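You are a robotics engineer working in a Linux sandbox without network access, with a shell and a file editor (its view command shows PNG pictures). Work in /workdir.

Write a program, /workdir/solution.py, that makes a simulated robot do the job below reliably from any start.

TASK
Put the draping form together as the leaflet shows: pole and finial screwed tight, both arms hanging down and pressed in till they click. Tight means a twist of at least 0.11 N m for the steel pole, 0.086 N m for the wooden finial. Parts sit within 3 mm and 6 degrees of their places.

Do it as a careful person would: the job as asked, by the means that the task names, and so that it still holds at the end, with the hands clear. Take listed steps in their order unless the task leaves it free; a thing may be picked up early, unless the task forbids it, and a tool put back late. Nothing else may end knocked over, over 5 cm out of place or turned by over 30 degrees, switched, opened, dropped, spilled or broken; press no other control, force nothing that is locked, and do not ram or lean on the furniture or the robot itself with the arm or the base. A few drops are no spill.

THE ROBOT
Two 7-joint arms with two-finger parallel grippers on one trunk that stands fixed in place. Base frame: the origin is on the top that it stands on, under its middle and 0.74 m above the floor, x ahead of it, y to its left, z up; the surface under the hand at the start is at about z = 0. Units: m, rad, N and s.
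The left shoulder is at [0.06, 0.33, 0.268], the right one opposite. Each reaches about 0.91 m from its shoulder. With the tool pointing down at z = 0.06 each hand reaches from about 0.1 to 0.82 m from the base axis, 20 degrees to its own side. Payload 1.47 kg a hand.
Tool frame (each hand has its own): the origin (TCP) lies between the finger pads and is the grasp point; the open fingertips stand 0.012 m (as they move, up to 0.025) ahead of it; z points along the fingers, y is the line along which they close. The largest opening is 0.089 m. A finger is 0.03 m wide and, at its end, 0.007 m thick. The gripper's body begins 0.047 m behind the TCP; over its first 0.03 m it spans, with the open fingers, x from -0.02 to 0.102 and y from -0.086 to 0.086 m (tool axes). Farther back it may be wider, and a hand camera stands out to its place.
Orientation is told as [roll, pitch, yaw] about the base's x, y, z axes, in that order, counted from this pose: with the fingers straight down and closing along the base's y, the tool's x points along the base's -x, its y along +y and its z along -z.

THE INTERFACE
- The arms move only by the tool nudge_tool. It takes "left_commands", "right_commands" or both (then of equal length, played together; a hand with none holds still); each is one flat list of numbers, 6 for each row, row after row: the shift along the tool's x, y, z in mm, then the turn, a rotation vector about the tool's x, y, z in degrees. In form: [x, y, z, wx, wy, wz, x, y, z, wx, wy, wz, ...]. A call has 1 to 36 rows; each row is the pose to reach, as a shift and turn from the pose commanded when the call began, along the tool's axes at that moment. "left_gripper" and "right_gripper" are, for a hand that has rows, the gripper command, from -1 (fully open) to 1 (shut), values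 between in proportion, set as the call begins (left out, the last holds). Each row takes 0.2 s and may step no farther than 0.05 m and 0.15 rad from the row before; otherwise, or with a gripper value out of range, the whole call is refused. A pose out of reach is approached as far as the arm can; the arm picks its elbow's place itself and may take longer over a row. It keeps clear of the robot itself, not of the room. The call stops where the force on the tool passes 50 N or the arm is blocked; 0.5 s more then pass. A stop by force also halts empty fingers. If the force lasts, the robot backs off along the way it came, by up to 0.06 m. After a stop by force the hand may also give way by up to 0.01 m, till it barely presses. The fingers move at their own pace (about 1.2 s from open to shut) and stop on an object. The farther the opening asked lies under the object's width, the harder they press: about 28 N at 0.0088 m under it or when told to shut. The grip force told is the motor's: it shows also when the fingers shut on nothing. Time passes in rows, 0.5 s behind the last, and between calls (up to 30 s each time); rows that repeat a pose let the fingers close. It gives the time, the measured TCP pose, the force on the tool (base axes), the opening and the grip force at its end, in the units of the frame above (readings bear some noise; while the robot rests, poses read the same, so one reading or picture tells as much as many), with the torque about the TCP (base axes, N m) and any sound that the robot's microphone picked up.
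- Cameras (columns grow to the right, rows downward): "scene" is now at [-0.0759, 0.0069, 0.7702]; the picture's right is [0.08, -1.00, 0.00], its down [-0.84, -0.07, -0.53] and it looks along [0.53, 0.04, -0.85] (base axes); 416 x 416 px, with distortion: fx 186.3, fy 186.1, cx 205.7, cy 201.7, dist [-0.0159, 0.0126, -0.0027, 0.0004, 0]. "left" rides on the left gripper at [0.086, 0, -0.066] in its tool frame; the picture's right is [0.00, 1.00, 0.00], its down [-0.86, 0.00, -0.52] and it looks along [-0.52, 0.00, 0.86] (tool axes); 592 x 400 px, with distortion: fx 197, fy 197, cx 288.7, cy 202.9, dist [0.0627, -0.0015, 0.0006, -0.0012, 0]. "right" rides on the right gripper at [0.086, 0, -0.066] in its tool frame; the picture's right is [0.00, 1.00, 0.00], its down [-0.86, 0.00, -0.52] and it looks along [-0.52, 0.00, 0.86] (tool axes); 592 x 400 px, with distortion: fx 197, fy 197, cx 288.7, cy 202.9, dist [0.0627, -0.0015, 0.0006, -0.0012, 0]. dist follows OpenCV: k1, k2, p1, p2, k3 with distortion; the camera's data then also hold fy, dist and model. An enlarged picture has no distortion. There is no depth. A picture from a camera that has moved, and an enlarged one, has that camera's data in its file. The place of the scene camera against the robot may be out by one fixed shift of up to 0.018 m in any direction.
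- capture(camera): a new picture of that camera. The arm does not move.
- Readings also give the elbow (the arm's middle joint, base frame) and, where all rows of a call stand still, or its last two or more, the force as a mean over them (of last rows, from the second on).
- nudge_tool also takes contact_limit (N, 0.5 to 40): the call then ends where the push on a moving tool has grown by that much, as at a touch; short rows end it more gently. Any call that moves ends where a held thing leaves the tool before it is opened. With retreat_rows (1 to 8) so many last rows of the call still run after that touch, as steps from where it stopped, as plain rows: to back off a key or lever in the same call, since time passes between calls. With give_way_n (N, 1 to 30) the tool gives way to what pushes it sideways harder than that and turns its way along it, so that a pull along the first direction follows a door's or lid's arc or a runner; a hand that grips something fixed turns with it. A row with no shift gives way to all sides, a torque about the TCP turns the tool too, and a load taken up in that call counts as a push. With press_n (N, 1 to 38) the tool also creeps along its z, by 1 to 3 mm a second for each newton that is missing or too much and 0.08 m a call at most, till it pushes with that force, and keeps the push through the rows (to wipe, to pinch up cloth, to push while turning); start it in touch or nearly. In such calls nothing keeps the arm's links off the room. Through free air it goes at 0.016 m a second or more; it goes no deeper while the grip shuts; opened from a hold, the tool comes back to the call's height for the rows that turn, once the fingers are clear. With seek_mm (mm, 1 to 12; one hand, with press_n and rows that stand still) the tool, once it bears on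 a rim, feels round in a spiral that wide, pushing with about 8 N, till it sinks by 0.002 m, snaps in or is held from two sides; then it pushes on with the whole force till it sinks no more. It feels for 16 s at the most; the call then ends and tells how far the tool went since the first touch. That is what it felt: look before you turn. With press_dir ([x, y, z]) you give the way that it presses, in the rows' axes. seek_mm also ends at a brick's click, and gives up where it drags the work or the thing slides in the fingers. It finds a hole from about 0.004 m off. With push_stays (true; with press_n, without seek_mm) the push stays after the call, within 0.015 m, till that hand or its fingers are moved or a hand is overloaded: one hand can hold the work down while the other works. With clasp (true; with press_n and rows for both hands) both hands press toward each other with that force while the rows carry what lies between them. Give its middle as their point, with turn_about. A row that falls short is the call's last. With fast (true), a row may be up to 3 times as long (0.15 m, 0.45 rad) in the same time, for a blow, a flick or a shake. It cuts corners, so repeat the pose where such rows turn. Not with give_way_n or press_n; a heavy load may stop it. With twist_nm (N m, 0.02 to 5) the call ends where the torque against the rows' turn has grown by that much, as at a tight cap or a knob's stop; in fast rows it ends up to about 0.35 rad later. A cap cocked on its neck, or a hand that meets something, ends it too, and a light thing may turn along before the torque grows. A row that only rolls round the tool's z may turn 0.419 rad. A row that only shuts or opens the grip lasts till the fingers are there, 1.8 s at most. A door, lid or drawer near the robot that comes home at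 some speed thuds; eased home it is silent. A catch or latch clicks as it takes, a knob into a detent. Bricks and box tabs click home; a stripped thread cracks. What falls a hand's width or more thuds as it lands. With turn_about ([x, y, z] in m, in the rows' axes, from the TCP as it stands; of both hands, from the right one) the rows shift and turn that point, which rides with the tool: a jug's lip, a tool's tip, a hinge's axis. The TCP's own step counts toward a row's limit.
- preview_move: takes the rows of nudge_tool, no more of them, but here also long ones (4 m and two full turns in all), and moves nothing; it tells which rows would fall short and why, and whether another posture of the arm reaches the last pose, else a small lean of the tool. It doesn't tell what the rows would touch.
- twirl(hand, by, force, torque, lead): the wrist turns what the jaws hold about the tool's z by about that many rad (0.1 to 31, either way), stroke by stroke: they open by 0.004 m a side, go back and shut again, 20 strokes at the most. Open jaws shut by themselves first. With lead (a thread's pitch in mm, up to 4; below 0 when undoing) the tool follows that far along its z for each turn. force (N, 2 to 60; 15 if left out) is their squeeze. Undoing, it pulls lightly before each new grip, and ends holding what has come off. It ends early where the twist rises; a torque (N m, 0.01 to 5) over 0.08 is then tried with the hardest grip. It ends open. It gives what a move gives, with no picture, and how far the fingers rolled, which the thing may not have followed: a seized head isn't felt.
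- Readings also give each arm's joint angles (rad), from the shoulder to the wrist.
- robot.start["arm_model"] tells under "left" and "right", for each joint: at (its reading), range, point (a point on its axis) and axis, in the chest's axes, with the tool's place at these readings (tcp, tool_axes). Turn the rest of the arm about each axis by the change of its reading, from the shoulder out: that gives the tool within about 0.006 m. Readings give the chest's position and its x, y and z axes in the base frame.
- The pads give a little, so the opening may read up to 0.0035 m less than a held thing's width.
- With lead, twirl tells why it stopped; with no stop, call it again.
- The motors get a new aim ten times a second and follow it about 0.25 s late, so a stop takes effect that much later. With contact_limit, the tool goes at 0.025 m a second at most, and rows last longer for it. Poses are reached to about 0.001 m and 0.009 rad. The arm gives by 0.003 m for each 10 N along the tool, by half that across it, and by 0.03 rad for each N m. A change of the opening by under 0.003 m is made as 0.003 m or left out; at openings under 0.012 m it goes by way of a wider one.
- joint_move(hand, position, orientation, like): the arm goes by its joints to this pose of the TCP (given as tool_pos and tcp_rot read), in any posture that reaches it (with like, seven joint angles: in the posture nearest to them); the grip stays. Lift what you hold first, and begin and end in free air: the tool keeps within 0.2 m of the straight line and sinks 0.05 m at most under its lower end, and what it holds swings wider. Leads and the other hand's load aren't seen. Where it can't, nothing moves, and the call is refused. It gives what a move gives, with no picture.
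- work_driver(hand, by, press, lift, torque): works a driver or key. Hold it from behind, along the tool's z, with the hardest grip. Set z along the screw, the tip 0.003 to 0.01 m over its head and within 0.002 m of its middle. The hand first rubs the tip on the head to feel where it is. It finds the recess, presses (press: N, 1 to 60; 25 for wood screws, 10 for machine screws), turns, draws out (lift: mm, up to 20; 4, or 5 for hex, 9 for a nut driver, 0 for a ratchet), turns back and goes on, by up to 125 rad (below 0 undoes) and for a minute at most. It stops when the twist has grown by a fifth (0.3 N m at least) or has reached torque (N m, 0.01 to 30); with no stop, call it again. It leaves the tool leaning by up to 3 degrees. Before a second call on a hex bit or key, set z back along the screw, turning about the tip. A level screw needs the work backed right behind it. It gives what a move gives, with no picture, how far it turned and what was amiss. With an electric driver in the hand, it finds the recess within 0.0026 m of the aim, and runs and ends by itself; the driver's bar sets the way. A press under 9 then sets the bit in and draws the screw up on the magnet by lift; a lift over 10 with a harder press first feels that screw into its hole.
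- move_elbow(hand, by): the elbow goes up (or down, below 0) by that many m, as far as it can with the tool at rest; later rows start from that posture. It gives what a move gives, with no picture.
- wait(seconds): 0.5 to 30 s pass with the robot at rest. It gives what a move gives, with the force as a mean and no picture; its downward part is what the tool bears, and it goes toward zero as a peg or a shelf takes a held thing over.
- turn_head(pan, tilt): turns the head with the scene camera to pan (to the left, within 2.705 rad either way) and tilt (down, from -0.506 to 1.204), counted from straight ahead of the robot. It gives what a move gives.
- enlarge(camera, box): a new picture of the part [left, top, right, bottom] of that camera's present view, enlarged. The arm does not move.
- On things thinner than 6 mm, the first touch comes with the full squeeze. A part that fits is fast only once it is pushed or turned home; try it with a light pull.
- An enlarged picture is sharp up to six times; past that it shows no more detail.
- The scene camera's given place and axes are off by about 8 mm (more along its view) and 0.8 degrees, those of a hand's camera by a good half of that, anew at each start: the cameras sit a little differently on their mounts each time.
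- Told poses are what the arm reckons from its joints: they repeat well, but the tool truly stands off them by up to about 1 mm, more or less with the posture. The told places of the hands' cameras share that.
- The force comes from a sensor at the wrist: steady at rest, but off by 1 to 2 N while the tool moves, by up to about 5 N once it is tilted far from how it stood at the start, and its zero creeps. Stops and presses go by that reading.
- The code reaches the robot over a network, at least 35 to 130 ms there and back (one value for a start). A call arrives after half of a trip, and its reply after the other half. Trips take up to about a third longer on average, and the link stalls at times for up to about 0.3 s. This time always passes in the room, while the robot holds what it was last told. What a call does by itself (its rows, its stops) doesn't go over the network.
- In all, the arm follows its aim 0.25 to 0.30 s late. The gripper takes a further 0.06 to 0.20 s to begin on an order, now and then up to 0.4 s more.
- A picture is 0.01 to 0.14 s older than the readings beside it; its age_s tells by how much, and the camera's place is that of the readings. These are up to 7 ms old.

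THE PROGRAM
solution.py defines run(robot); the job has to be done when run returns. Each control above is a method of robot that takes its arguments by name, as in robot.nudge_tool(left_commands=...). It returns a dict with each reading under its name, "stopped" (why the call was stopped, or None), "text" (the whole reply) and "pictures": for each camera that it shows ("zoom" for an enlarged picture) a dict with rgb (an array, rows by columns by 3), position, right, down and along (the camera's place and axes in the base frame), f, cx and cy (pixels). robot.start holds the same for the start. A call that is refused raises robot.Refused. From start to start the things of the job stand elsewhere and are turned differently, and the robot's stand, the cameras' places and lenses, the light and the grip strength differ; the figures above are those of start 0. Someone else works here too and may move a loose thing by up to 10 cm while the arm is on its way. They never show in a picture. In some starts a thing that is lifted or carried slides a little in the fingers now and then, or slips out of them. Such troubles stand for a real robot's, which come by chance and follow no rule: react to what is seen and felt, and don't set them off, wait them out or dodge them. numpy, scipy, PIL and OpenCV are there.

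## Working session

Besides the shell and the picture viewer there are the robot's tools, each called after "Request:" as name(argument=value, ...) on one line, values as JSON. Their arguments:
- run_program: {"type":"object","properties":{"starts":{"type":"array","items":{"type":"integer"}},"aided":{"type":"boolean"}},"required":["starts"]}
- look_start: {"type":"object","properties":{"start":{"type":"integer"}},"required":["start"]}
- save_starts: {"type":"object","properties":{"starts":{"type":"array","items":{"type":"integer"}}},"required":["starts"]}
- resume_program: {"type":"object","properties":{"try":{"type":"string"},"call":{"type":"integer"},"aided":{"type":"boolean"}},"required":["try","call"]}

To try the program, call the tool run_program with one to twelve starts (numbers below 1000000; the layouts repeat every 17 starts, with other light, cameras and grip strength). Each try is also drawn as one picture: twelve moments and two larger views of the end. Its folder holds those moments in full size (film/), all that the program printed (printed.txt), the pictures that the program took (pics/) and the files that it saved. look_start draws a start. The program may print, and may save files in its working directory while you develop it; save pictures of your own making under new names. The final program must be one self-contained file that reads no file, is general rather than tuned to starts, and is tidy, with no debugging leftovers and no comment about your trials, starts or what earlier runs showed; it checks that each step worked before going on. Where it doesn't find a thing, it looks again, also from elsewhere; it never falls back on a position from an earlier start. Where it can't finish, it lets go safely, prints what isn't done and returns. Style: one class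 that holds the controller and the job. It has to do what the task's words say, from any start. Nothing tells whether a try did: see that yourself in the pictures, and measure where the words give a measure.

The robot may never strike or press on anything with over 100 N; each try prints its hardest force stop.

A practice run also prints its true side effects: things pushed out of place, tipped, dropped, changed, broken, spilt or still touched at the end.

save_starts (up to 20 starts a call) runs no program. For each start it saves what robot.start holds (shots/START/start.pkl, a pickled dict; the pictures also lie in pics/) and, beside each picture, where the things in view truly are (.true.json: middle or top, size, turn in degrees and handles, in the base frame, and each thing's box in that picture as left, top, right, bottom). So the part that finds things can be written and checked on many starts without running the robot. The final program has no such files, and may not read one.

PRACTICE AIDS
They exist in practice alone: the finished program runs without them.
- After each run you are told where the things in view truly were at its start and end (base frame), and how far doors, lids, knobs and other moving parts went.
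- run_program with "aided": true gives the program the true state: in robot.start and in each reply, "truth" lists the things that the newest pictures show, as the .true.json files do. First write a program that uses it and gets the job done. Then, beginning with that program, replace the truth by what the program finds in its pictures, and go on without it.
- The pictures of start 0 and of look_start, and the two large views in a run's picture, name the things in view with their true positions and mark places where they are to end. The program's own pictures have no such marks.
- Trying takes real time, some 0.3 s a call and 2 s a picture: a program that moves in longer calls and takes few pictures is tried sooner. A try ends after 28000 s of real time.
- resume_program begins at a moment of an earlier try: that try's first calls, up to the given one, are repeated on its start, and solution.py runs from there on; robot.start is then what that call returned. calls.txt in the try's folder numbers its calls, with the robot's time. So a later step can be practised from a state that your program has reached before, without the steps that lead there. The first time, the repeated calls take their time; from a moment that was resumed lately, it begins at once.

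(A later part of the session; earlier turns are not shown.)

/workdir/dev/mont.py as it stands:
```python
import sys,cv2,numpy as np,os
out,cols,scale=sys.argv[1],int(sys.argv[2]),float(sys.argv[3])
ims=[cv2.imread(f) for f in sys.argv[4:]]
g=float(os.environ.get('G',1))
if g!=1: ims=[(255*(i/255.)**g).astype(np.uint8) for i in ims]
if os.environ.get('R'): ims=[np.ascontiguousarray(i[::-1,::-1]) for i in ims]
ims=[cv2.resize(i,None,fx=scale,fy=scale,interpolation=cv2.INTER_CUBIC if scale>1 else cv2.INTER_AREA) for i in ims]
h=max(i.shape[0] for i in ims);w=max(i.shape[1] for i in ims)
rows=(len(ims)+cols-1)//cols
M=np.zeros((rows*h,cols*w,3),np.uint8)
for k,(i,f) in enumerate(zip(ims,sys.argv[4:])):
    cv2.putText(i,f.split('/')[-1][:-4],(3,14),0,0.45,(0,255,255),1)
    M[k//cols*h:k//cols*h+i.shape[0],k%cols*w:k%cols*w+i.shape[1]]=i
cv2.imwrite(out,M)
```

Request:
run_program(starts=[34,35,43])

```text
start 34: the program ran to its end; ended at 416 s after 281 calls; force stops 0; side effects: form cushion is still touched; picture: runs/025_start34/film.png
truly, at the start (base frame, m): cast iron foot middle [0.277, -0.034, 0.022], turned -37.0 degrees; ring pincushion middle [0.385, 0.065, 0.012], turned -106.0 degrees; skirt cage middle [0.24, 0.32, 0.039], turned -46.0 degrees; linen torso middle [0.459, -0.081, 0.131], turned -43.0 degrees; neck plate middle [0.354, -0.226, 0.005], turned 175.0 degrees; steel pole middle [0.187, 0.171, 0.119], turned -70.0 degrees; wooden finial middle [0.177, 0.022, 0.013], turned -39.0 degrees; padded arm middle [0.564, -0.344, 0.016], turned 143.0 degrees; padded arm middle [0.511, -0.183, 0.016], turned 138.0 degrees; draping form leaflet middle [0.475, 0.361, 0.133], turned -72.0 degrees; peg block middle [0.197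, 0.143, 0.015], turned -70.0 degrees
truly, at the end (base frame, m): cast iron foot middle [0.283, -0.032, 0.022], turned -50.0 degrees; ring pincushion middle [0.197, 0.561, 0.484], turned 50.0 degrees; skirt cage middle [0.24, 0.32, 0.039], turned -46.0 degrees; linen torso middle [0.459, -0.081, 0.131], turned -43.0 degrees; neck plate middle [0.354, -0.226, 0.005], turned 175.0 degrees; steel pole middle [0.283, -0.032, 0.133], turned -103.0 degrees; wooden finial middle [0.177, 0.022, 0.013], turned -39.0 degrees; padded arm middle [0.564, -0.344, 0.016], turned 143.0 degrees; padded arm middle [0.511, -0.183, 0.016], turned 138.0 degrees
the pincushion: the ring did not go down on to its seat
the pincushion: the ring did not go down on to its seat
the pincushion: the ring did not go down on to its seat
Not done: the pincushion, the cage, the torso, standing the finial up, the neck plate, the finial, the first arm, the second arm

start 35: the program ran to its end; ended at 300 s after 215 calls; force stops 0; side effects: none; picture: runs/025_start35/film.png
truly, at the start (base frame, m): cast iron foot middle [0.283, 0.123, 0.022], turned -177.0 degrees; ring pincushion middle [0.409, 0.193, 0.012], turned -77.0 degrees; skirt cage middle [0.401, 0.407, 0.039], turned -98.0 degrees; linen torso middle [0.264, -0.075, 0.131], turned -119.0 degrees; neck plate middle [0.123, -0.035, 0.005], turned -103.0 degrees; steel pole middle [0.244, 0.361, 0.119], turned -116.0 degrees; wooden finial middle [0.144, 0.079, 0.015], turned 69.0 degrees; padded arm middle [0.212, -0.294, 0.016], turned 100.0 degrees; padded arm middle [0.089, -0.169, 0.016], turned 78.0 degrees; peg block middle [0.231, 0.334, 0.015], turned -116.0 degrees; draping form leaflet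 middle [0.627, 0.2, 0.133], turned -114.0 degrees
truly, at the end (base frame, m): cast iron foot middle [0.283, 0.123, 0.022], turned -177.0 degrees; ring pincushion middle [0.43, 0.197, 0.012], turned -74.0 degrees; skirt cage middle [0.401, 0.407, 0.039], turned -98.0 degrees; linen torso middle [0.264, -0.075, 0.131], turned -119.0 degrees; neck plate middle [0.123, -0.035, 0.005], turned -103.0 degrees; steel pole middle [0.411, 0.148, 0.009], turned 14.0 degrees; wooden finial middle [0.144, 0.079, 0.015], turned 69.0 degrees; padded arm middle [0.212, -0.294, 0.016], turned 100.0 degrees; padded arm middle [0.089, -0.169, 0.016], turned 78.0 degrees
screwing the pole on: the pole slipped out of the fingers
screwing the pole on: the pole does not stand upright
screwing the pole on: the pole does not stand upright
Not done: screwing the pole on, tightening the pole, the pincushion, the cage, the torso, standing the finial up, the neck plate, the finial, the first arm, the second arm

start 43: the program ran to its end; ended at 177 s after 122 calls; force stops 0; side effects: none; picture: runs/025_start43/film.png
truly, at the start (base frame, m): cast iron foot middle [0.316, -0.084, 0.022], turned -147.0 degrees; ring pincushion middle [0.362, 0.118, 0.012], turned -50.0 degrees; skirt cage middle [0.248, 0.269, 0.039], turned -77.0 degrees; linen torso middle [0.549, -0.103, 0.131], turned -72.0 degrees; neck plate middle [0.441, 0.003, 0.005], turned 30.0 degrees; steel pole middle [0.136, 0.173, 0.119], turned -47.0 degrees; wooden finial middle [0.287, 0.069, 0.015], turned 72.0 degrees; padded arm middle [0.458, -0.34, 0.016], turned 128.0 degrees; padded arm middle [0.389, -0.255, 0.016], turned 124.0 degrees; draping form leaflet middle [0.514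, 0.303, 0.133], turned -69.0 degrees; peg block middle [0.157, 0.151, 0.015], turned -47.0 degrees
truly, at the end (base frame, m): cast iron foot middle [0.316, -0.084, 0.022], turned -147.0 degrees; ring pincushion middle [0.362, 0.118, 0.012], turned -50.0 degrees; skirt cage middle [0.248, 0.269, 0.039], turned -77.0 degrees; linen torso middle [0.549, -0.103, 0.131], turned -72.0 degrees; neck plate middle [0.441, 0.003, 0.005], turned 30.0 degrees; steel pole middle [0.136, 0.173, 0.119], turned -47.0 degrees; wooden finial middle [0.287, 0.069, 0.015], turned 72.0 degrees; padded arm middle [0.458, -0.34, 0.016], turned 128.0 degrees; padded arm middle [0.389, -0.255, 0.016], turned 124.0 degrees
screwing the pole on: the pole is out of reach
screwing the pole on: the pole is out of reach
screwing the pole on: the pole is out of reach
Not done: screwing the pole on, tightening the pole, the pincushion, the cage, the torso, standing the finial up, the neck plate, the finial, the first arm, the second arm
```

```bash
cd /workdir; for s in 34 35 43; do echo == $s; grep -v "  best\|option" runs/025_start$s/log.txt | cut -c1-200; done
```

```text
== 34
[11 #17 c1]   located scene foot 0.7098 [0.2804 -0.0405 -0]
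[15 #20 c3]   located scene leaflet 0.8559 [0.4859 0.3603 0.0009]
[15 #20 c4]   located scene torso 0.7237 [0.4612 -0.0827 -0]
[15 #20 c4]   located scene block 0.8079 [0.2001 0.1383 -0]
[15 #20 c5]   located scene pole 0.6592 [0.1896 0.1671 0.016]
[15 #20 c6]   located scene cage 0.6113 [0.2408 0.3154 0.0001]
[15 #20 c6]   located scene ring 0.8548 [0.386 0.0604 -0]
[15 #20 c8]   located scene finial 0.9583 [0.1999 0.0199 0.0094]
[15 #20 c8]   located scene plate 0.8762 [0.356 -0.2268 0]
[15 #20 c10]   located scene arm 1 0.6332 [0.6136 -0.286 0.026]
[15 #20 c11]   located scene arm 2 0.5238 [0.5665 -0.1293 0.0258]
[30 #24 c12]   located left arm 2 0.2356 [0.4444 -0.2077 0.0258]
[34 #27 c13]   located left arm 2 0.3044 [0.3775 0.3713 0.0257]
[37 #30 c15]   located left arm 2 0.4337 [0.5662 -0.1205 0.0258]
[44 #34 c16]   located right arm 2 0.6314 [0.4886 -0.2215 0.0258]
[44 #34 c16] MARK located
[74 #60 c18] calibrated left 7 0.7866 [0.2788 -0.0324 0] [2.12 -2.54 -7.31] [-0.2124 -0.0237 0.3446]
[114 #92 c20] calibrated right 7 0.8625 [0.2793 -0.033 -0.0001] [2.37 -2.76 -2.20] [-0.1956 -0.1118 -0.477]
[114 #92 c20] MARK step0
[124 #105 c20] refresh 1 74 [0.2391 0.558 -0.0125] []
[133 #111 c23] inspected pole [np.float64(0.91)] [0.189 0.1732 0.0158] [0 0 1]
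[143 #118 c24] close look pole 0.8365 214 [0.2672 -0.9006 -0.0087]
[144 #120 c24] close look pole 0.8929 208 [0.0055 -0.4564 -0.0229]
[148 #123 c24] closed pole 0.0099 28.1 [0 0.2 -0.4] [-0.395 -0.3162 0.3322]
[151 #124 c24] lifted pole 0.0099 [0.00 0.40 -1.80]
[151 #125 c24] load pole 0.894 140 [-0.343 0.3802 -0.4046] [-0.2179 -0.0852 -0.0005]
[151 #125 c24] MARK pole_taken
[156 #130 c24] line up pole 0.9173 295 [0.2675 -0.1071 -0.9984] 0.9987 503 [0.0546 0.4039 -0.11]
[161 #136 c25] line up pole 0.8482 305 [0.1766 0.0878 -0.4474] 0.9951 495 [-0.0733 -0.0311 0.2373]
[166 #141 c25] lowered pole 5.706 [-2.40 -2.70 -0.90] [0.05 0.02 0] [-1.66 -1.06]
[230 #142 c25] twirl None 17.98 3.004
[255 #143 c25] twirl the twist at the wrist rose to the torque asked for 0.698 2.691
[257 #146 c25] form 0.8337 329 [6.01 1.80 -0.01]
[257 #146 c25] MARK step1
[260 #155 c25] refresh 0.8637 113 [-0.177 -0.0599 -0.017] []
[270 #160 c26] form 0.8333 268 [-1.73 -0.80 -0.02]
[288 #175 c26] collar 19 [0 0 0.0285 -0.0264 0.0194 0.147 0.1396 0.1817 0.1819 0.1805 0.1797 0.163 0.3035 0.3565] [-0.3 0.5 0.2]
[290 #177 c26] MARK step2
[295 #187 c27] refresh 0.8732 115 [1.31 1.04 -0.01] []
[312 #197 c29] inspected ring [np.float64(0.75), np.float64(0.26)] [0.3864 0.0657 -0.0002] [0.00 0.00 1.00]
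[318 #202 c29] close look ring 0.9085 317 [0.0439 -0.2448 -0.1128]
[320 #204 c30] close look ring 0.8095 345 [0.2804 -0.0499 0.0907]
[325 #207 c30] closed ring 0.0515 27.1 [0.1 -0.2 0.1] [0.3533 -0.0523 -0.0679]
[327 #208 c30] lifted ring 0.0515 [0.2 -0.4 -0.3]
[327 #209 c30] load ring 0.5539 299 [-0.5701 0.8445 0.4211] [-0.0098 -0.1386 0.0299]
[327 #209 c30] MARK ring_taken
[334 #215 c30] line up ring 0.7304 230 [-0.6083 -0.1704 0.4678] 0.8709 181 [0.3008 0.6476 0.0921]
[339 #221 c31] line up ring 0.6855 283 [-0.1625 -0.1696 0.0489] 0.8699 239 [-0.1456 -0.0629 0.0604]
[350 #228 c31] lowered ring 108.8 [0.8 -0.7 0.2] [0.04 -0.07 0.02] [0.7855 -0.5093]
[350 #228 c31] SETBACK the pincushion the ring did not go down on to its seat
[350 #228 c31] MARK setback_3_0
[359 #238 c31] refresh 0.8888 113 [1.08 0.43 -0.01] []
[366 #243 c32] line up ring 0.7222 234 [0.0005 0.1283 -0.024] 0.8854 182 [-0.1527 0.0445 0.0533]
[368 #246 c32] line up ring 0.7013 286 [0.0313 -0.1067 -0.1183] 0.8635 242 [0.0564 0.0246 0.0693]
[376 #250 c32] lowered ring 108 [1.20 -0.50 0.30] [0.07 -0.04 0.04] [1.03 -0.12]
[376 #250 c32] SETBACK the pincushion the ring did not go down on to its seat
[376 #250 c32] MARK setback_3_1
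[385 #260 c32] refresh 0.8613 113 [1.12 0.38 -0.01] []
[390 #265 c33] line up ring 0.7167 232 [-0.2732 -0.0709 0.5834] 0.9007 185 [-0.0084 -0.3096 -0.045]
[395 #271 c33] line up ring 0.6824 287 [0.2615 -0.0822 -0.291] 0.9237 246 [-0.3148 0.0605 -0.1153]
[406 #278 c33] lowered ring 108.3 [1.00 0.00 0.60] [0.1 -0.04 0.04] [0.9766 0.2064]
[406 #278 c33] SETBACK the pincushion the ring did not go down on to its seat
[406 #278 c33] MARK setback_3_2
== 35
[11 #17 c1]   located scene foot 0.7912 [0.2832 0.1392 0]
[16 #20 c3]   located scene leaflet 0.6128 [0.6474 0.204 0.0009]
[16 #20 c4]   located scene torso 0.7215 [0.2614 -0.0719 0]
[16 #20 c4]   located scene block 0.4454 [0.218 0.3303 -0]
[16 #20 c10]   located scene pole 0.3183 [0.5135 -0.4335 0.0132]
[16 #20 c11]   located scene cage 0.7645 [0.3966 0.4164 0.0001]
[16 #20 c11]   located scene ring 0.6535 [0.4063 0.2009 -0]
[16 #20 c13]   located scene finial 0.75 [0.127 0.0711 0.0298]
[16 #20 c13]   located scene plate 0.9382 [0.1155 -0.0322 0]
[16 #20 c15]   located scene arm 1 0.8429 [0.1565 -0.1899 0.0257]
[16 #20 c16]   located scene arm 2 0.6693 [0.2847 -0.2872 0.0257]
[33 #23 c17]   located left block 0.2682 [0.2324 0.3236 0]
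[33 #23 c20]   located left pole 0.3598 [0.2983 -0.0304 0]
[40 #26 c21]   located left block 0.7836 [0.2257 0.3371 -0]
[40 #26 c21]   located left pole 0.7294 [0.2408 0.364 0.016]
[40 #26 c21] MARK located
[88 #61 c23] calibrated left 7 0.9036 [0.2817 0.1227 0.0002] [1.77 -0.45 -2.27] [-0.8199 0.0339 -0.0011]
[125 #90 c24] calibrated right 7 0.8902 [0.2823 0.1237 0.0001] [1.91 -3.65 5.56] [0.0825 0.1564 0.3638]
[125 #90 c25] MARK step0
[133 #100 c25] refresh 0.9028 72 [0.1253 0.5732 0.0086] []
[143 #106 c27] inspected pole [np.float64(0.92)] [0.2427 0.3599 0.0165] [0 0 1]
[153 #113 c28] close look pole 0.8652 213 [0.2 0.1583 -0.0233]
[154 #115 c28] close look pole 0.8457 206 [0.1909 0.1457 -0.0269]
[159 #118 c28] closed pole 0.0096 27.9 [-0.2 -0.1 0.2] [-0.402 -0.1209 0.3141]
[161 #119 c28] lifted pole 0.0096 [0.00 0.10 -1.60]
[161 #120 c28] load pole 0.8655 133 [-0.4067 -0.7673 0.0669] [0.0639 -0.1273 0.0021]
[161 #120 c28] MARK pole_taken
[163 #121 c28] REFUSED it found no way there; nothing moved [0.92 -0.80 -0.74 2.54 2.26 -1.27 -1.71] [0.87 -0.79 -0.46 2.55 1.15 -0.14 -1.60]
[165 #122 c29] REFUSED it found no way there; nothing moved [0.73 -0.82 -0.66 2.53 2.03 -0.99 -1.64] [0.87 -0.83 -0.30 2.52 1.29 0.07 -1.41]
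[165 #122 c29] REFUSED it found no way there; nothing moved [0.73 -0.82 -0.66 2.53 2.03 -0.99 -1.64] [0.74 -0.77 -0.44 2.43 1.15 -0.05 -1.61]
[168 #123 c29] REFUSED it found no way there; nothing moved [0.85 -0.77 -0.54 2.51 1.42 -0.39 -1.67] [0.84 -0.68 -0.35 2.52 0.78 0.30 -1.60]
[168 #123 c29] REFUSED it found no way there; nothing moved [0.85 -0.77 -0.54 2.51 1.42 -0.39 -1.67] [1.15 -0.83 -0.51 2.54 0.94 0.18 -1.75]
[168 #123 c29] REFUSED it found no way there; nothing moved [0.85 -0.77 -0.54 2.51 1.42 -0.39 -1.67] [0.65 -0.90 -0.34 2.45 1.04 0.20 -1.67]
[168 #123 c29] REFUSED it found no way there; nothing moved [0.85 -0.77 -0.54 2.51 1.42 -0.39 -1.67] [0.97 -0.78 -0.50 2.46 0.72 0.39 -1.78]
[168 #123 c29] REFUSED it found no way there; nothing moved [0.85 -0.77 -0.54 2.51 1.42 -0.39 -1.67] [1.01 -0.78 -0.41 2.48 0.59 0.33 -1.58]
[179 #132 c30] line up pole 0.1304 292 [0.5555 0.0958 0.0844] 1 503 [-0.6001 -0.8829 -0.2992]
[184 #138 c30] line up pole 0.1139 300 [0.7642 0.3179 -0.0497] 1 498 [0.1233 -0.0605 -0.0422]
[190 #143 c30] lowered pole -2.292 [0.20 -0.10 -1.40] [0.01 0.12 0] [-0.0835 0.2438]
[210 #143 c30] SETBACK screwing the pole on the pole slipped out of the fingers
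[210 #143 c30] MARK setback_1_0
[217 #153 c30] refresh 0.9157 72 [0.64 1.58 0.01] []
[217 #162 c36]   located scene pole 0.4337 [0.4336 0.0478 0.0131]
[229 #165 c41]   located left pole 0.4348 [0.4418 0.0507 0.0127]
[239 #169 c46]   located left pole 0.3675 [0.4047 0.1562 0]
[246 #172 c49]   located left pole 0.4635 [0.4435 0.0414 0.0131]
[256 #176 c54]   located right pole 0.4375 [0.4361 0.0371 0.0138]
[262 #179 c56]   located right pole 0.3839 [0.487 -0.4958 0.0127]
[281 #189 c60] inspected pole [np.float64(0.3), np.float64(0.65), np.float64(0.55), np.float64(0.19), np.float64(0.08)] [0.3856 0.2295 0.0188] [0.3042 -0.9483 -0.0901]
[281 #189 c60] SETBACK screwing the pole on the pole does not stand upright
[281 #189 c60] MARK setback_1_1
[283 #197 c61] refresh 0.8981 72 [0.57 1.53 0.01] []
[297 #204 c64] inspected pole [np.float64(0.54), np.float64(0.46), np.float64(0.43), np.float64(0.52), np.float64(0.27)] [0.4441 0.0505 0.0169] [-0.2863 0.9553 -0.073]
[297 #204 c64] SETBACK screwing the pole on the pole does not stand upright
[297 #204 c64] MARK setback_1_2
== 43
[12 #17 c1]   located scene foot 0.9032 [0.3071 -0.0872 -0]
[17 #20 c3]   located scene leaflet 0.6519 [0.5246 0.3016 0.0009]
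[17 #20 c3]   located scene torso 0.8147 [0.5519 -0.1053 -0]
[17 #20 c4]   located scene block 0.9059 [0.1598 0.1482 -0]
[17 #20 c4]   located scene pole 0.7413 [0.1395 0.1694 0.016]
[17 #20 c5]   located scene cage 0.7784 [0.2507 0.2656 0.0001]
[17 #20 c5]   located scene ring 0.924 [0.364 0.1148 -0]
[17 #20 c8]   located scene finial 0.9029 [0.2875 0.0513 0.0298]
[17 #20 c8]   located scene plate 0.7936 [0.4429 0 -0]
[17 #20 c9]   located scene arm 1 0.8001 [0.5154 -0.2863 0.0258]
[17 #20 c11]   located scene arm 2 0.7987 [0.4522 -0.2081 0.0259]
[17 #20 c11] MARK located
[60 #46 c12] calibrated left 7 0.8726 [0.3168 -0.0828 0] [-4.98 -2.25 8.41] [-0.3148 -0.0749 0.2241]
[104 #78 c14] calibrated right 7 0.8338 [0.3168 -0.0831 -0] [3.88 -0.14 -4.61] [0.109 -0.5278 0.1096]
[104 #78 c14] MARK step0
[110 #85 c14] refresh 0.9057 55 [-0.3417 0.3501 -0.0079] []
[120 #91 c17] inspected pole [np.float64(0.96)] [0.1373 0.1742 0.0157] [0 0 1]
[128 #94 c17] SETBACK screwing the pole on the pole is out of reach
[128 #94 c17] MARK setback_1_0
[128 #98 c18] refresh 0.8613 55 [-0.3556 0.2747 -0.008] []
[138 #104 c20] inspected pole [np.float64(0.92)] [0.1372 0.1742 0.0157] [0 0 1]
[149 #107 c25] SETBACK screwing the pole on the pole is out of reach
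[149 #107 c25] MARK setback_1_1
[149 #111 c25] refresh 0.8944 55 [-0.4284 0.2493 -0.0074] []
[166 #119 c31] inspected pole [np.float64(0.91)] [0.1376 0.1741 0.0158] [0 0 1]
[177 #122 c36] SETBACK screwing the pole on the pole is out of reach
[177 #122 c36] MARK setback_1_2
```

View /workdir/runs/025_start35/film.png

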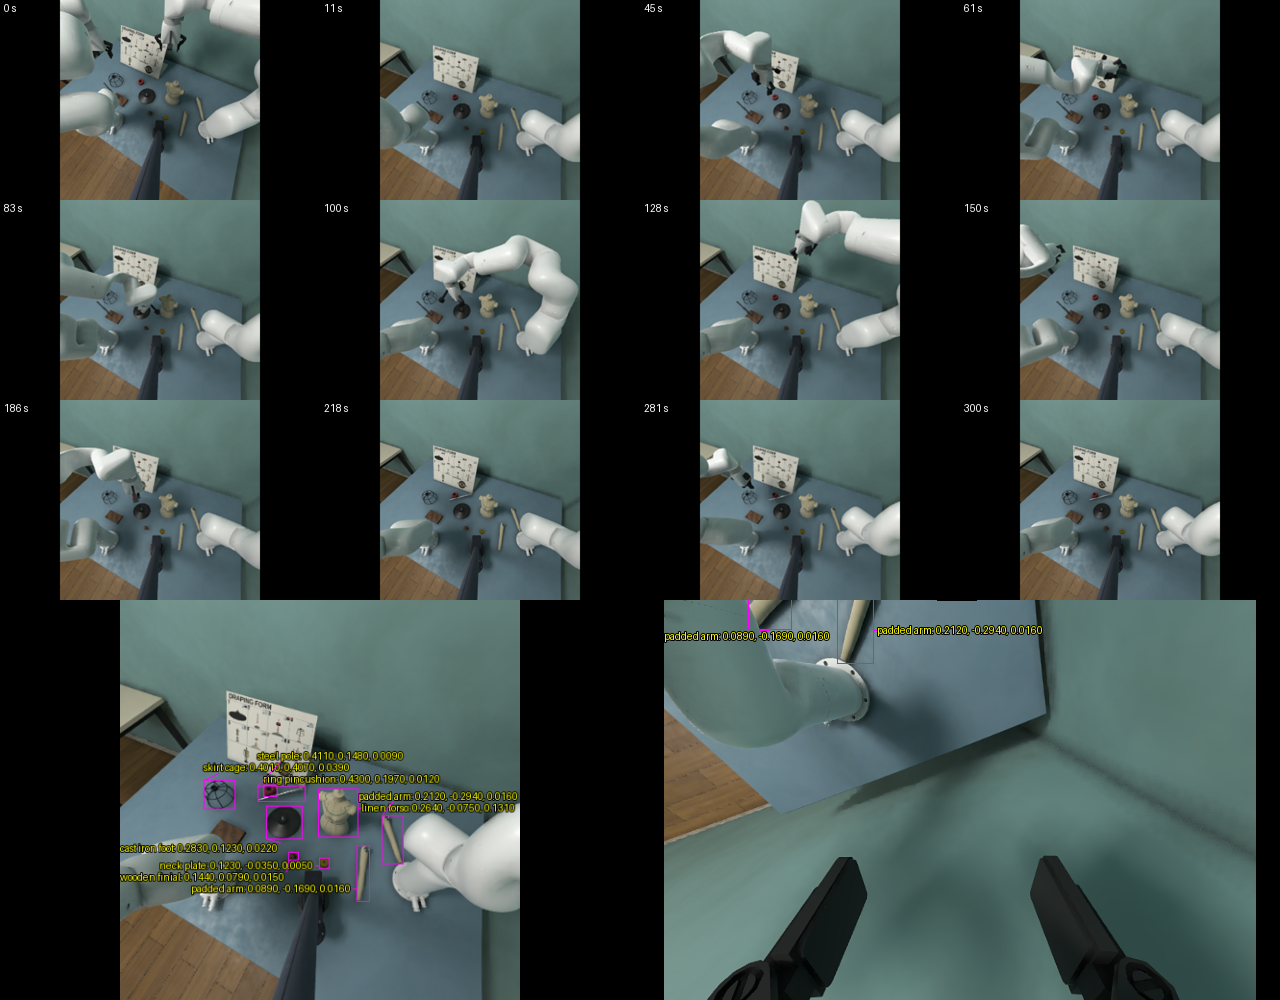

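```bash
cd /workdir; grep -A12 "inspected pole" runs/025_start43/log.txt | head -14 | cut -c1-200; grep -B3 -A3 "MARK pole_taken" runs/025_start35/log.txt | cut -c1-200; grep -E "^#(12[0-9]|13[0-2]|14[2-4]) |left_tcp_rot|left_tool_pos|left_joint|left_grip|left_force|stopped|heard" runs/025_start35/replies.txt | awk '/^#120 /,/^#133 /' | cut -c1-150 | head -70; ls runs/025_start35/fit_013*; awk '/^#143 /,/^#146 /' runs/025_start35/replies.txt | grep -v right_ | cut -c1-200 | head -50
```

```text
[120 #91 c17] inspected pole [np.float64(0.96)] [0.1373 0.1742 0.0157] [0 0 1]
[120 #91 c17]   option pole left 5.695
[120 #91 c17]   option pole right 3.484
[120 #91 c17]   best left 32 32 0.8245 [0.03 -0.67 -0.50 1.68 -0.34 2.04 1.03]
[128 #94 c17]   best right 24 0 inf [0 0 0 0 0 0 0]
[128 #94 c17] SETBACK screwing the pole on the pole is out of reach
[128 #94 c17] MARK setback_1_0
[128 #98 c18] refresh 0.8613 55 [-0.3556 0.2747 -0.008] []
[128 #98 c19]   best left 430 282 2.743 [0.51 -0.70 0.06 2.50 0.17 1.55 0.54]
[133 #101 c20]   best left 430 285 3.028 [1.23 -0.68 0.26 2.48 0.01 1.52 -0.68]
[138 #104 c20] inspected pole [np.float64(0.92)] [0.1372 0.1742 0.0157] [0 0 1]
[138 #104 c20]   option pole left 5.469
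[138 #104 c21]   option pole right 3.471
[138 #104 c21]   best left 32 32 0.8306 [-1.16 -0.51 0.08 1.71 0.04 1.95 -1.08]
[159 #118 c28] closed pole 0.0096 27.9 [-0.2 -0.1 0.2] [-0.402 -0.1209 0.3141]
[161 #119 c28] lifted pole 0.0096 [0.00 0.10 -1.60]
[161 #120 c28] load pole 0.8655 133 [-0.4067 -0.7673 0.0669] [0.0639 -0.1273 0.0021]
[161 #120 c28] MARK pole_taken
[161 #120 c28]   best left 24 24 1.84 [0.92 -0.61 -0.14 2.46 -0.08 1.29 -1.53]
[163 #121 c28] REFUSED it found no way there; nothing moved [0.92 -0.80 -0.74 2.54 2.26 -1.27 -1.71] [0.87 -0.79 -0.46 2.55 1.15 -0.14 -1.60]
[165 #122 c29] REFUSED it found no way there; nothing moved [0.73 -0.82 -0.66 2.53 2.03 -0.99 -1.64] [0.87 -0.83 -0.30 2.52 1.29 0.07 -1.41]
#120 enlarge {'camera': 'left', 'box': [157, 138, 415, 312]}
#121 joint_move {'hand': 'left', 'position': [0.2848696777559678, 0.4727427152686572, 0.23860389231373946], 'like': [0.9437185079642917, -0.8236666619
left_tool_pos: [0.2849, 0.4727, 0.2384]
left_tcp_rot: [-0.042, 0.337, -2.321]
left_force: [0.0, -0.4, -1.6]
left_grip_width: 0.0096
left_joint angles: [0.916, -0.803, -0.742, 2.536, 2.262, -1.274, -1.707]
#122 joint_move {'hand': 'left', 'position': [0.356494413863648, 0.5188657486549378, 0.27856156017527456], 'like': [0.7457844692374305, -0.83346827334
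left_tool_pos: [0.3568, 0.5192, 0.2785]
left_tcp_rot: [0.246, 0.641, -2.18]
left_force: [0.1, -0.3, -1.8]
left_grip_width: 0.0096
left_joint angles: [0.726, -0.82, -0.658, 2.527, 2.026, -0.993, -1.644]
#123 joint_move {'hand': 'left', 'position': [0.5233290928715881, 0.3676944122802224, 0.4201651479862335], 'like': [0.7826657030791508, -0.74977652970
left_tool_pos: [0.5235, 0.3677, 0.4197]
left_tcp_rot: [0.091, 1.269, 3.105]
left_force: [0.3, 0.3, -1.2]
left_grip_width: 0.0096
left_joint angles: [0.85, -0.771, -0.539, 2.513, 1.422, -0.394, -1.665]
#124 joint_move {'hand': 'left', 'position': [0.5211042286492065, 0.247078306986047, 0.530067232437921], 'like': [0.8233939474711888, -0.7582865774395
left_tool_pos: [0.5212, 0.2472, 0.5306]
left_tcp_rot: [-1.016, 1.374, 1.613]
left_force: [0.3, 0.4, -1.1]
left_grip_width: 0.0096
left_joint angles: [0.845, -0.766, -0.414, 2.407, 1.196, -0.065, -1.642]
#125 joint_move {'hand': 'left', 'position': [0.35570628259141074, 0.14476124840759108, 0.3779044240098126], 'like': [0.8889018189471096, -0.641384896
left_tool_pos: [0.3557, 0.1443, 0.378]
left_tcp_rot: [-0.393, 0.522, 0.684]
left_force: [-0.2, 0.0, -1.6]
left_grip_width: 0.0096
left_joint angles: [0.88, -0.637, -0.524, 2.251, 0.332, 1.318, -1.991]
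#126 joint_move {'hand': 'left', 'position': [0.2825675818049524, 0.12424477298382229, 0.2694960284476718], 'like': [1.3720808697107942, -0.6992746258
left_tool_pos: [0.283, 0.1236, 0.2692]
left_tcp_rot: [0.0, 0.004, 0.264]
left_force: [-0.1, 0.0, -1.4]
left_grip_width: 0.0096
left_joint angles: [1.34, -0.684, -0.464, 2.449, -0.293, 1.333, -1.838]
#127 nudge_tool {}
left_tool_pos: [0.2832, 0.1237, 0.2695]
left_tcp_rot: [-0.002, 0.004, 0.265]
left_force: [-0.1, 0.0, -1.6]
left_grip_width: 0.0096
left_joint angles: [1.339, -0.684, -0.464, 2.449, -0.291, 1.333, -1.838]
#128 nudge_tool {}
left_tool_pos: [0.2824, 0.1245, 0.2692]
left_tcp_rot: [-0.002, 0.005, 0.265]
left_force: [0.0, 0.1, -1.5]
left_grip_width: 0.0096
left_joint angles: [1.337, -0.689, -0.463, 2.452, -0.291, 1.335, -1.836]
#129 nudge_tool {}
left_tool_pos: [0.2831, 0.1249, 0.2686]
left_tcp_rot: [0.0, 0.005, 0.265]
left_force: [-0.1, -0.1, -1.4]
left_grip_width: 0.0096
left_joint angles: [1.337, -0.688, -0.464, 2.452, -0.293, 1.333, -1.838]
#130 nudge_tool {}
left_tool_pos: [0.283, 0.1247, 0.2696]
left_tcp_rot: [-0.002, 0.005, 0.265]
left_force: [0.0, -0.2, -1.4]
left_grip_width: 0.0096
left_joint angles: [1.337, -0.688, -0.464, 2.45, -0.291, 1.335, -1.838]
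#131 enlarge {'camera': 'left', 'box': [216, 89, 358, 185]}
#132 enlarge {'camera': 'left', 'box': [238, 119, 336, 186]}
left_tool_pos: [0.2826, 0.1235, 0.2427]
left_tcp_rot: [-0.001, -0.002, 0.263]
left_force: [-0.1, 0.0, -1.6]
left_grip_width: 0.0096
left_joint angles: [1.328, -0.677, -0.476, 2.522, -0.309, 1.253, -1.834]
left_tool_pos: [0.2812, 0.1236, 0.2421]
left_tcp_rot: [-0.001, -0.002, 0.263]
runs/025_start35/fit_0132_029_0.jpg
runs/025_start35/fit_0132_029_1.jpg
runs/025_start35/fit_0138_030_0.jpg
runs/025_start35/fit_0138_030_1.jpg
#143 nudge_tool {'contact_limit': 4}
time_s: 190.3
left_tool_pos: [0.2826, 0.1233, 0.2194]
left_tcp_rot: [-0.001, -0.002, 0.263]
left_force: [0.2, -0.1, -1.4]
left_torque: [0.01, 0.12, 0.0]
left_grip_width: 0.0096
left_finger_force: 27.8
left_joint angles: [1.319, -0.658, -0.496, 2.576, -0.321, 1.18, -1.836]
left_elbow: [0.049, 0.475, 0.5279]
left joints allow a turn about the tool's z of: [2.094, -5.934]
chest position: [0.0001, 0.0, 0.268]
chest axes: [[1.0, 0.0, 0.0], [0.0, 1.0, 0.0], [0.0, 0.0, 1.0]]
head pan, tilt: [0.002, 1.0]
#144 nudge_tool {'contact_limit': 10}
time_s: 213.1
left_tool_pos: [0.2825, 0.1244, 0.27]
left_tcp_rot: [-0.002, 0.002, 1.659]
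left_force: [0.1, -0.2, 0.1]
left_torque: [0.04, 0.03, -0.01]
left_grip_width: 0.0
left_finger_force: 22.5
left_joint angles: [1.274, -0.675, -0.414, 2.456, -0.262, 1.323, -0.473]
left_elbow: [0.0379, 0.4752, 0.5271]
left joints allow a turn about the tool's z of: [3.665, -4.712]
chest position: [0.0001, 0.0, 0.268]
chest axes: [[1.0, 0.0, 0.0], [0.0, 1.0, 0.0], [0.0, 0.0, 1.0]]
head pan, tilt: [0.002, 1.0]
#145 joint_move {'hand': 'left', 'position': [0.36134727682140455, 0.36414538062109275, 0.39316778103193184], 'like': [0.6194189506615184, -0.6634341210804284, -0.44753564733596585, 2.0712327821784875
time_s: 215.0
left_tool_pos: [0.3618, 0.3643, 0.3938]
left_tcp_rot: [-0.022, 0.004, 2.787]
left_force: [0.1, -0.2, 0.2]
left_torque: [0.06, 0.02, 0.0]
left_grip_width: 0.0
left_finger_force: 22.6
left_joint angles: [0.581, -0.653, -0.426, 2.072, -0.276, 1.667, -0.148]
left_elbow: [-0.0451, 0.425, 0.5297]
chest position: [0.0001, 0.0, 0.268]
chest axes: [[1.0, 0.0001, 0.0], [-0.0001, 1.0, 0.0], [0.0, 0.0, 1.0]]
head pan, tilt: [0.002, 1.0]
#146 joint_move {'hand': 'left', 'position': [0.2, 0.56, 0.5], 'like': [-0.03516209867696328, -0.6518682421608567, -0.48107129467193177, 1.686465564356975, -0.3186147659305042, 2.0291153991352004, 0.2
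```

```bash
cd /workdir; python3 dev/mont.py dev/a.png 3 1 runs/025_start35/fit_0120* runs/025_start35/fit_0132* runs/025_start34/fit_0221* runs/025_start34/fit_0146*
```

```text
(no output)
```

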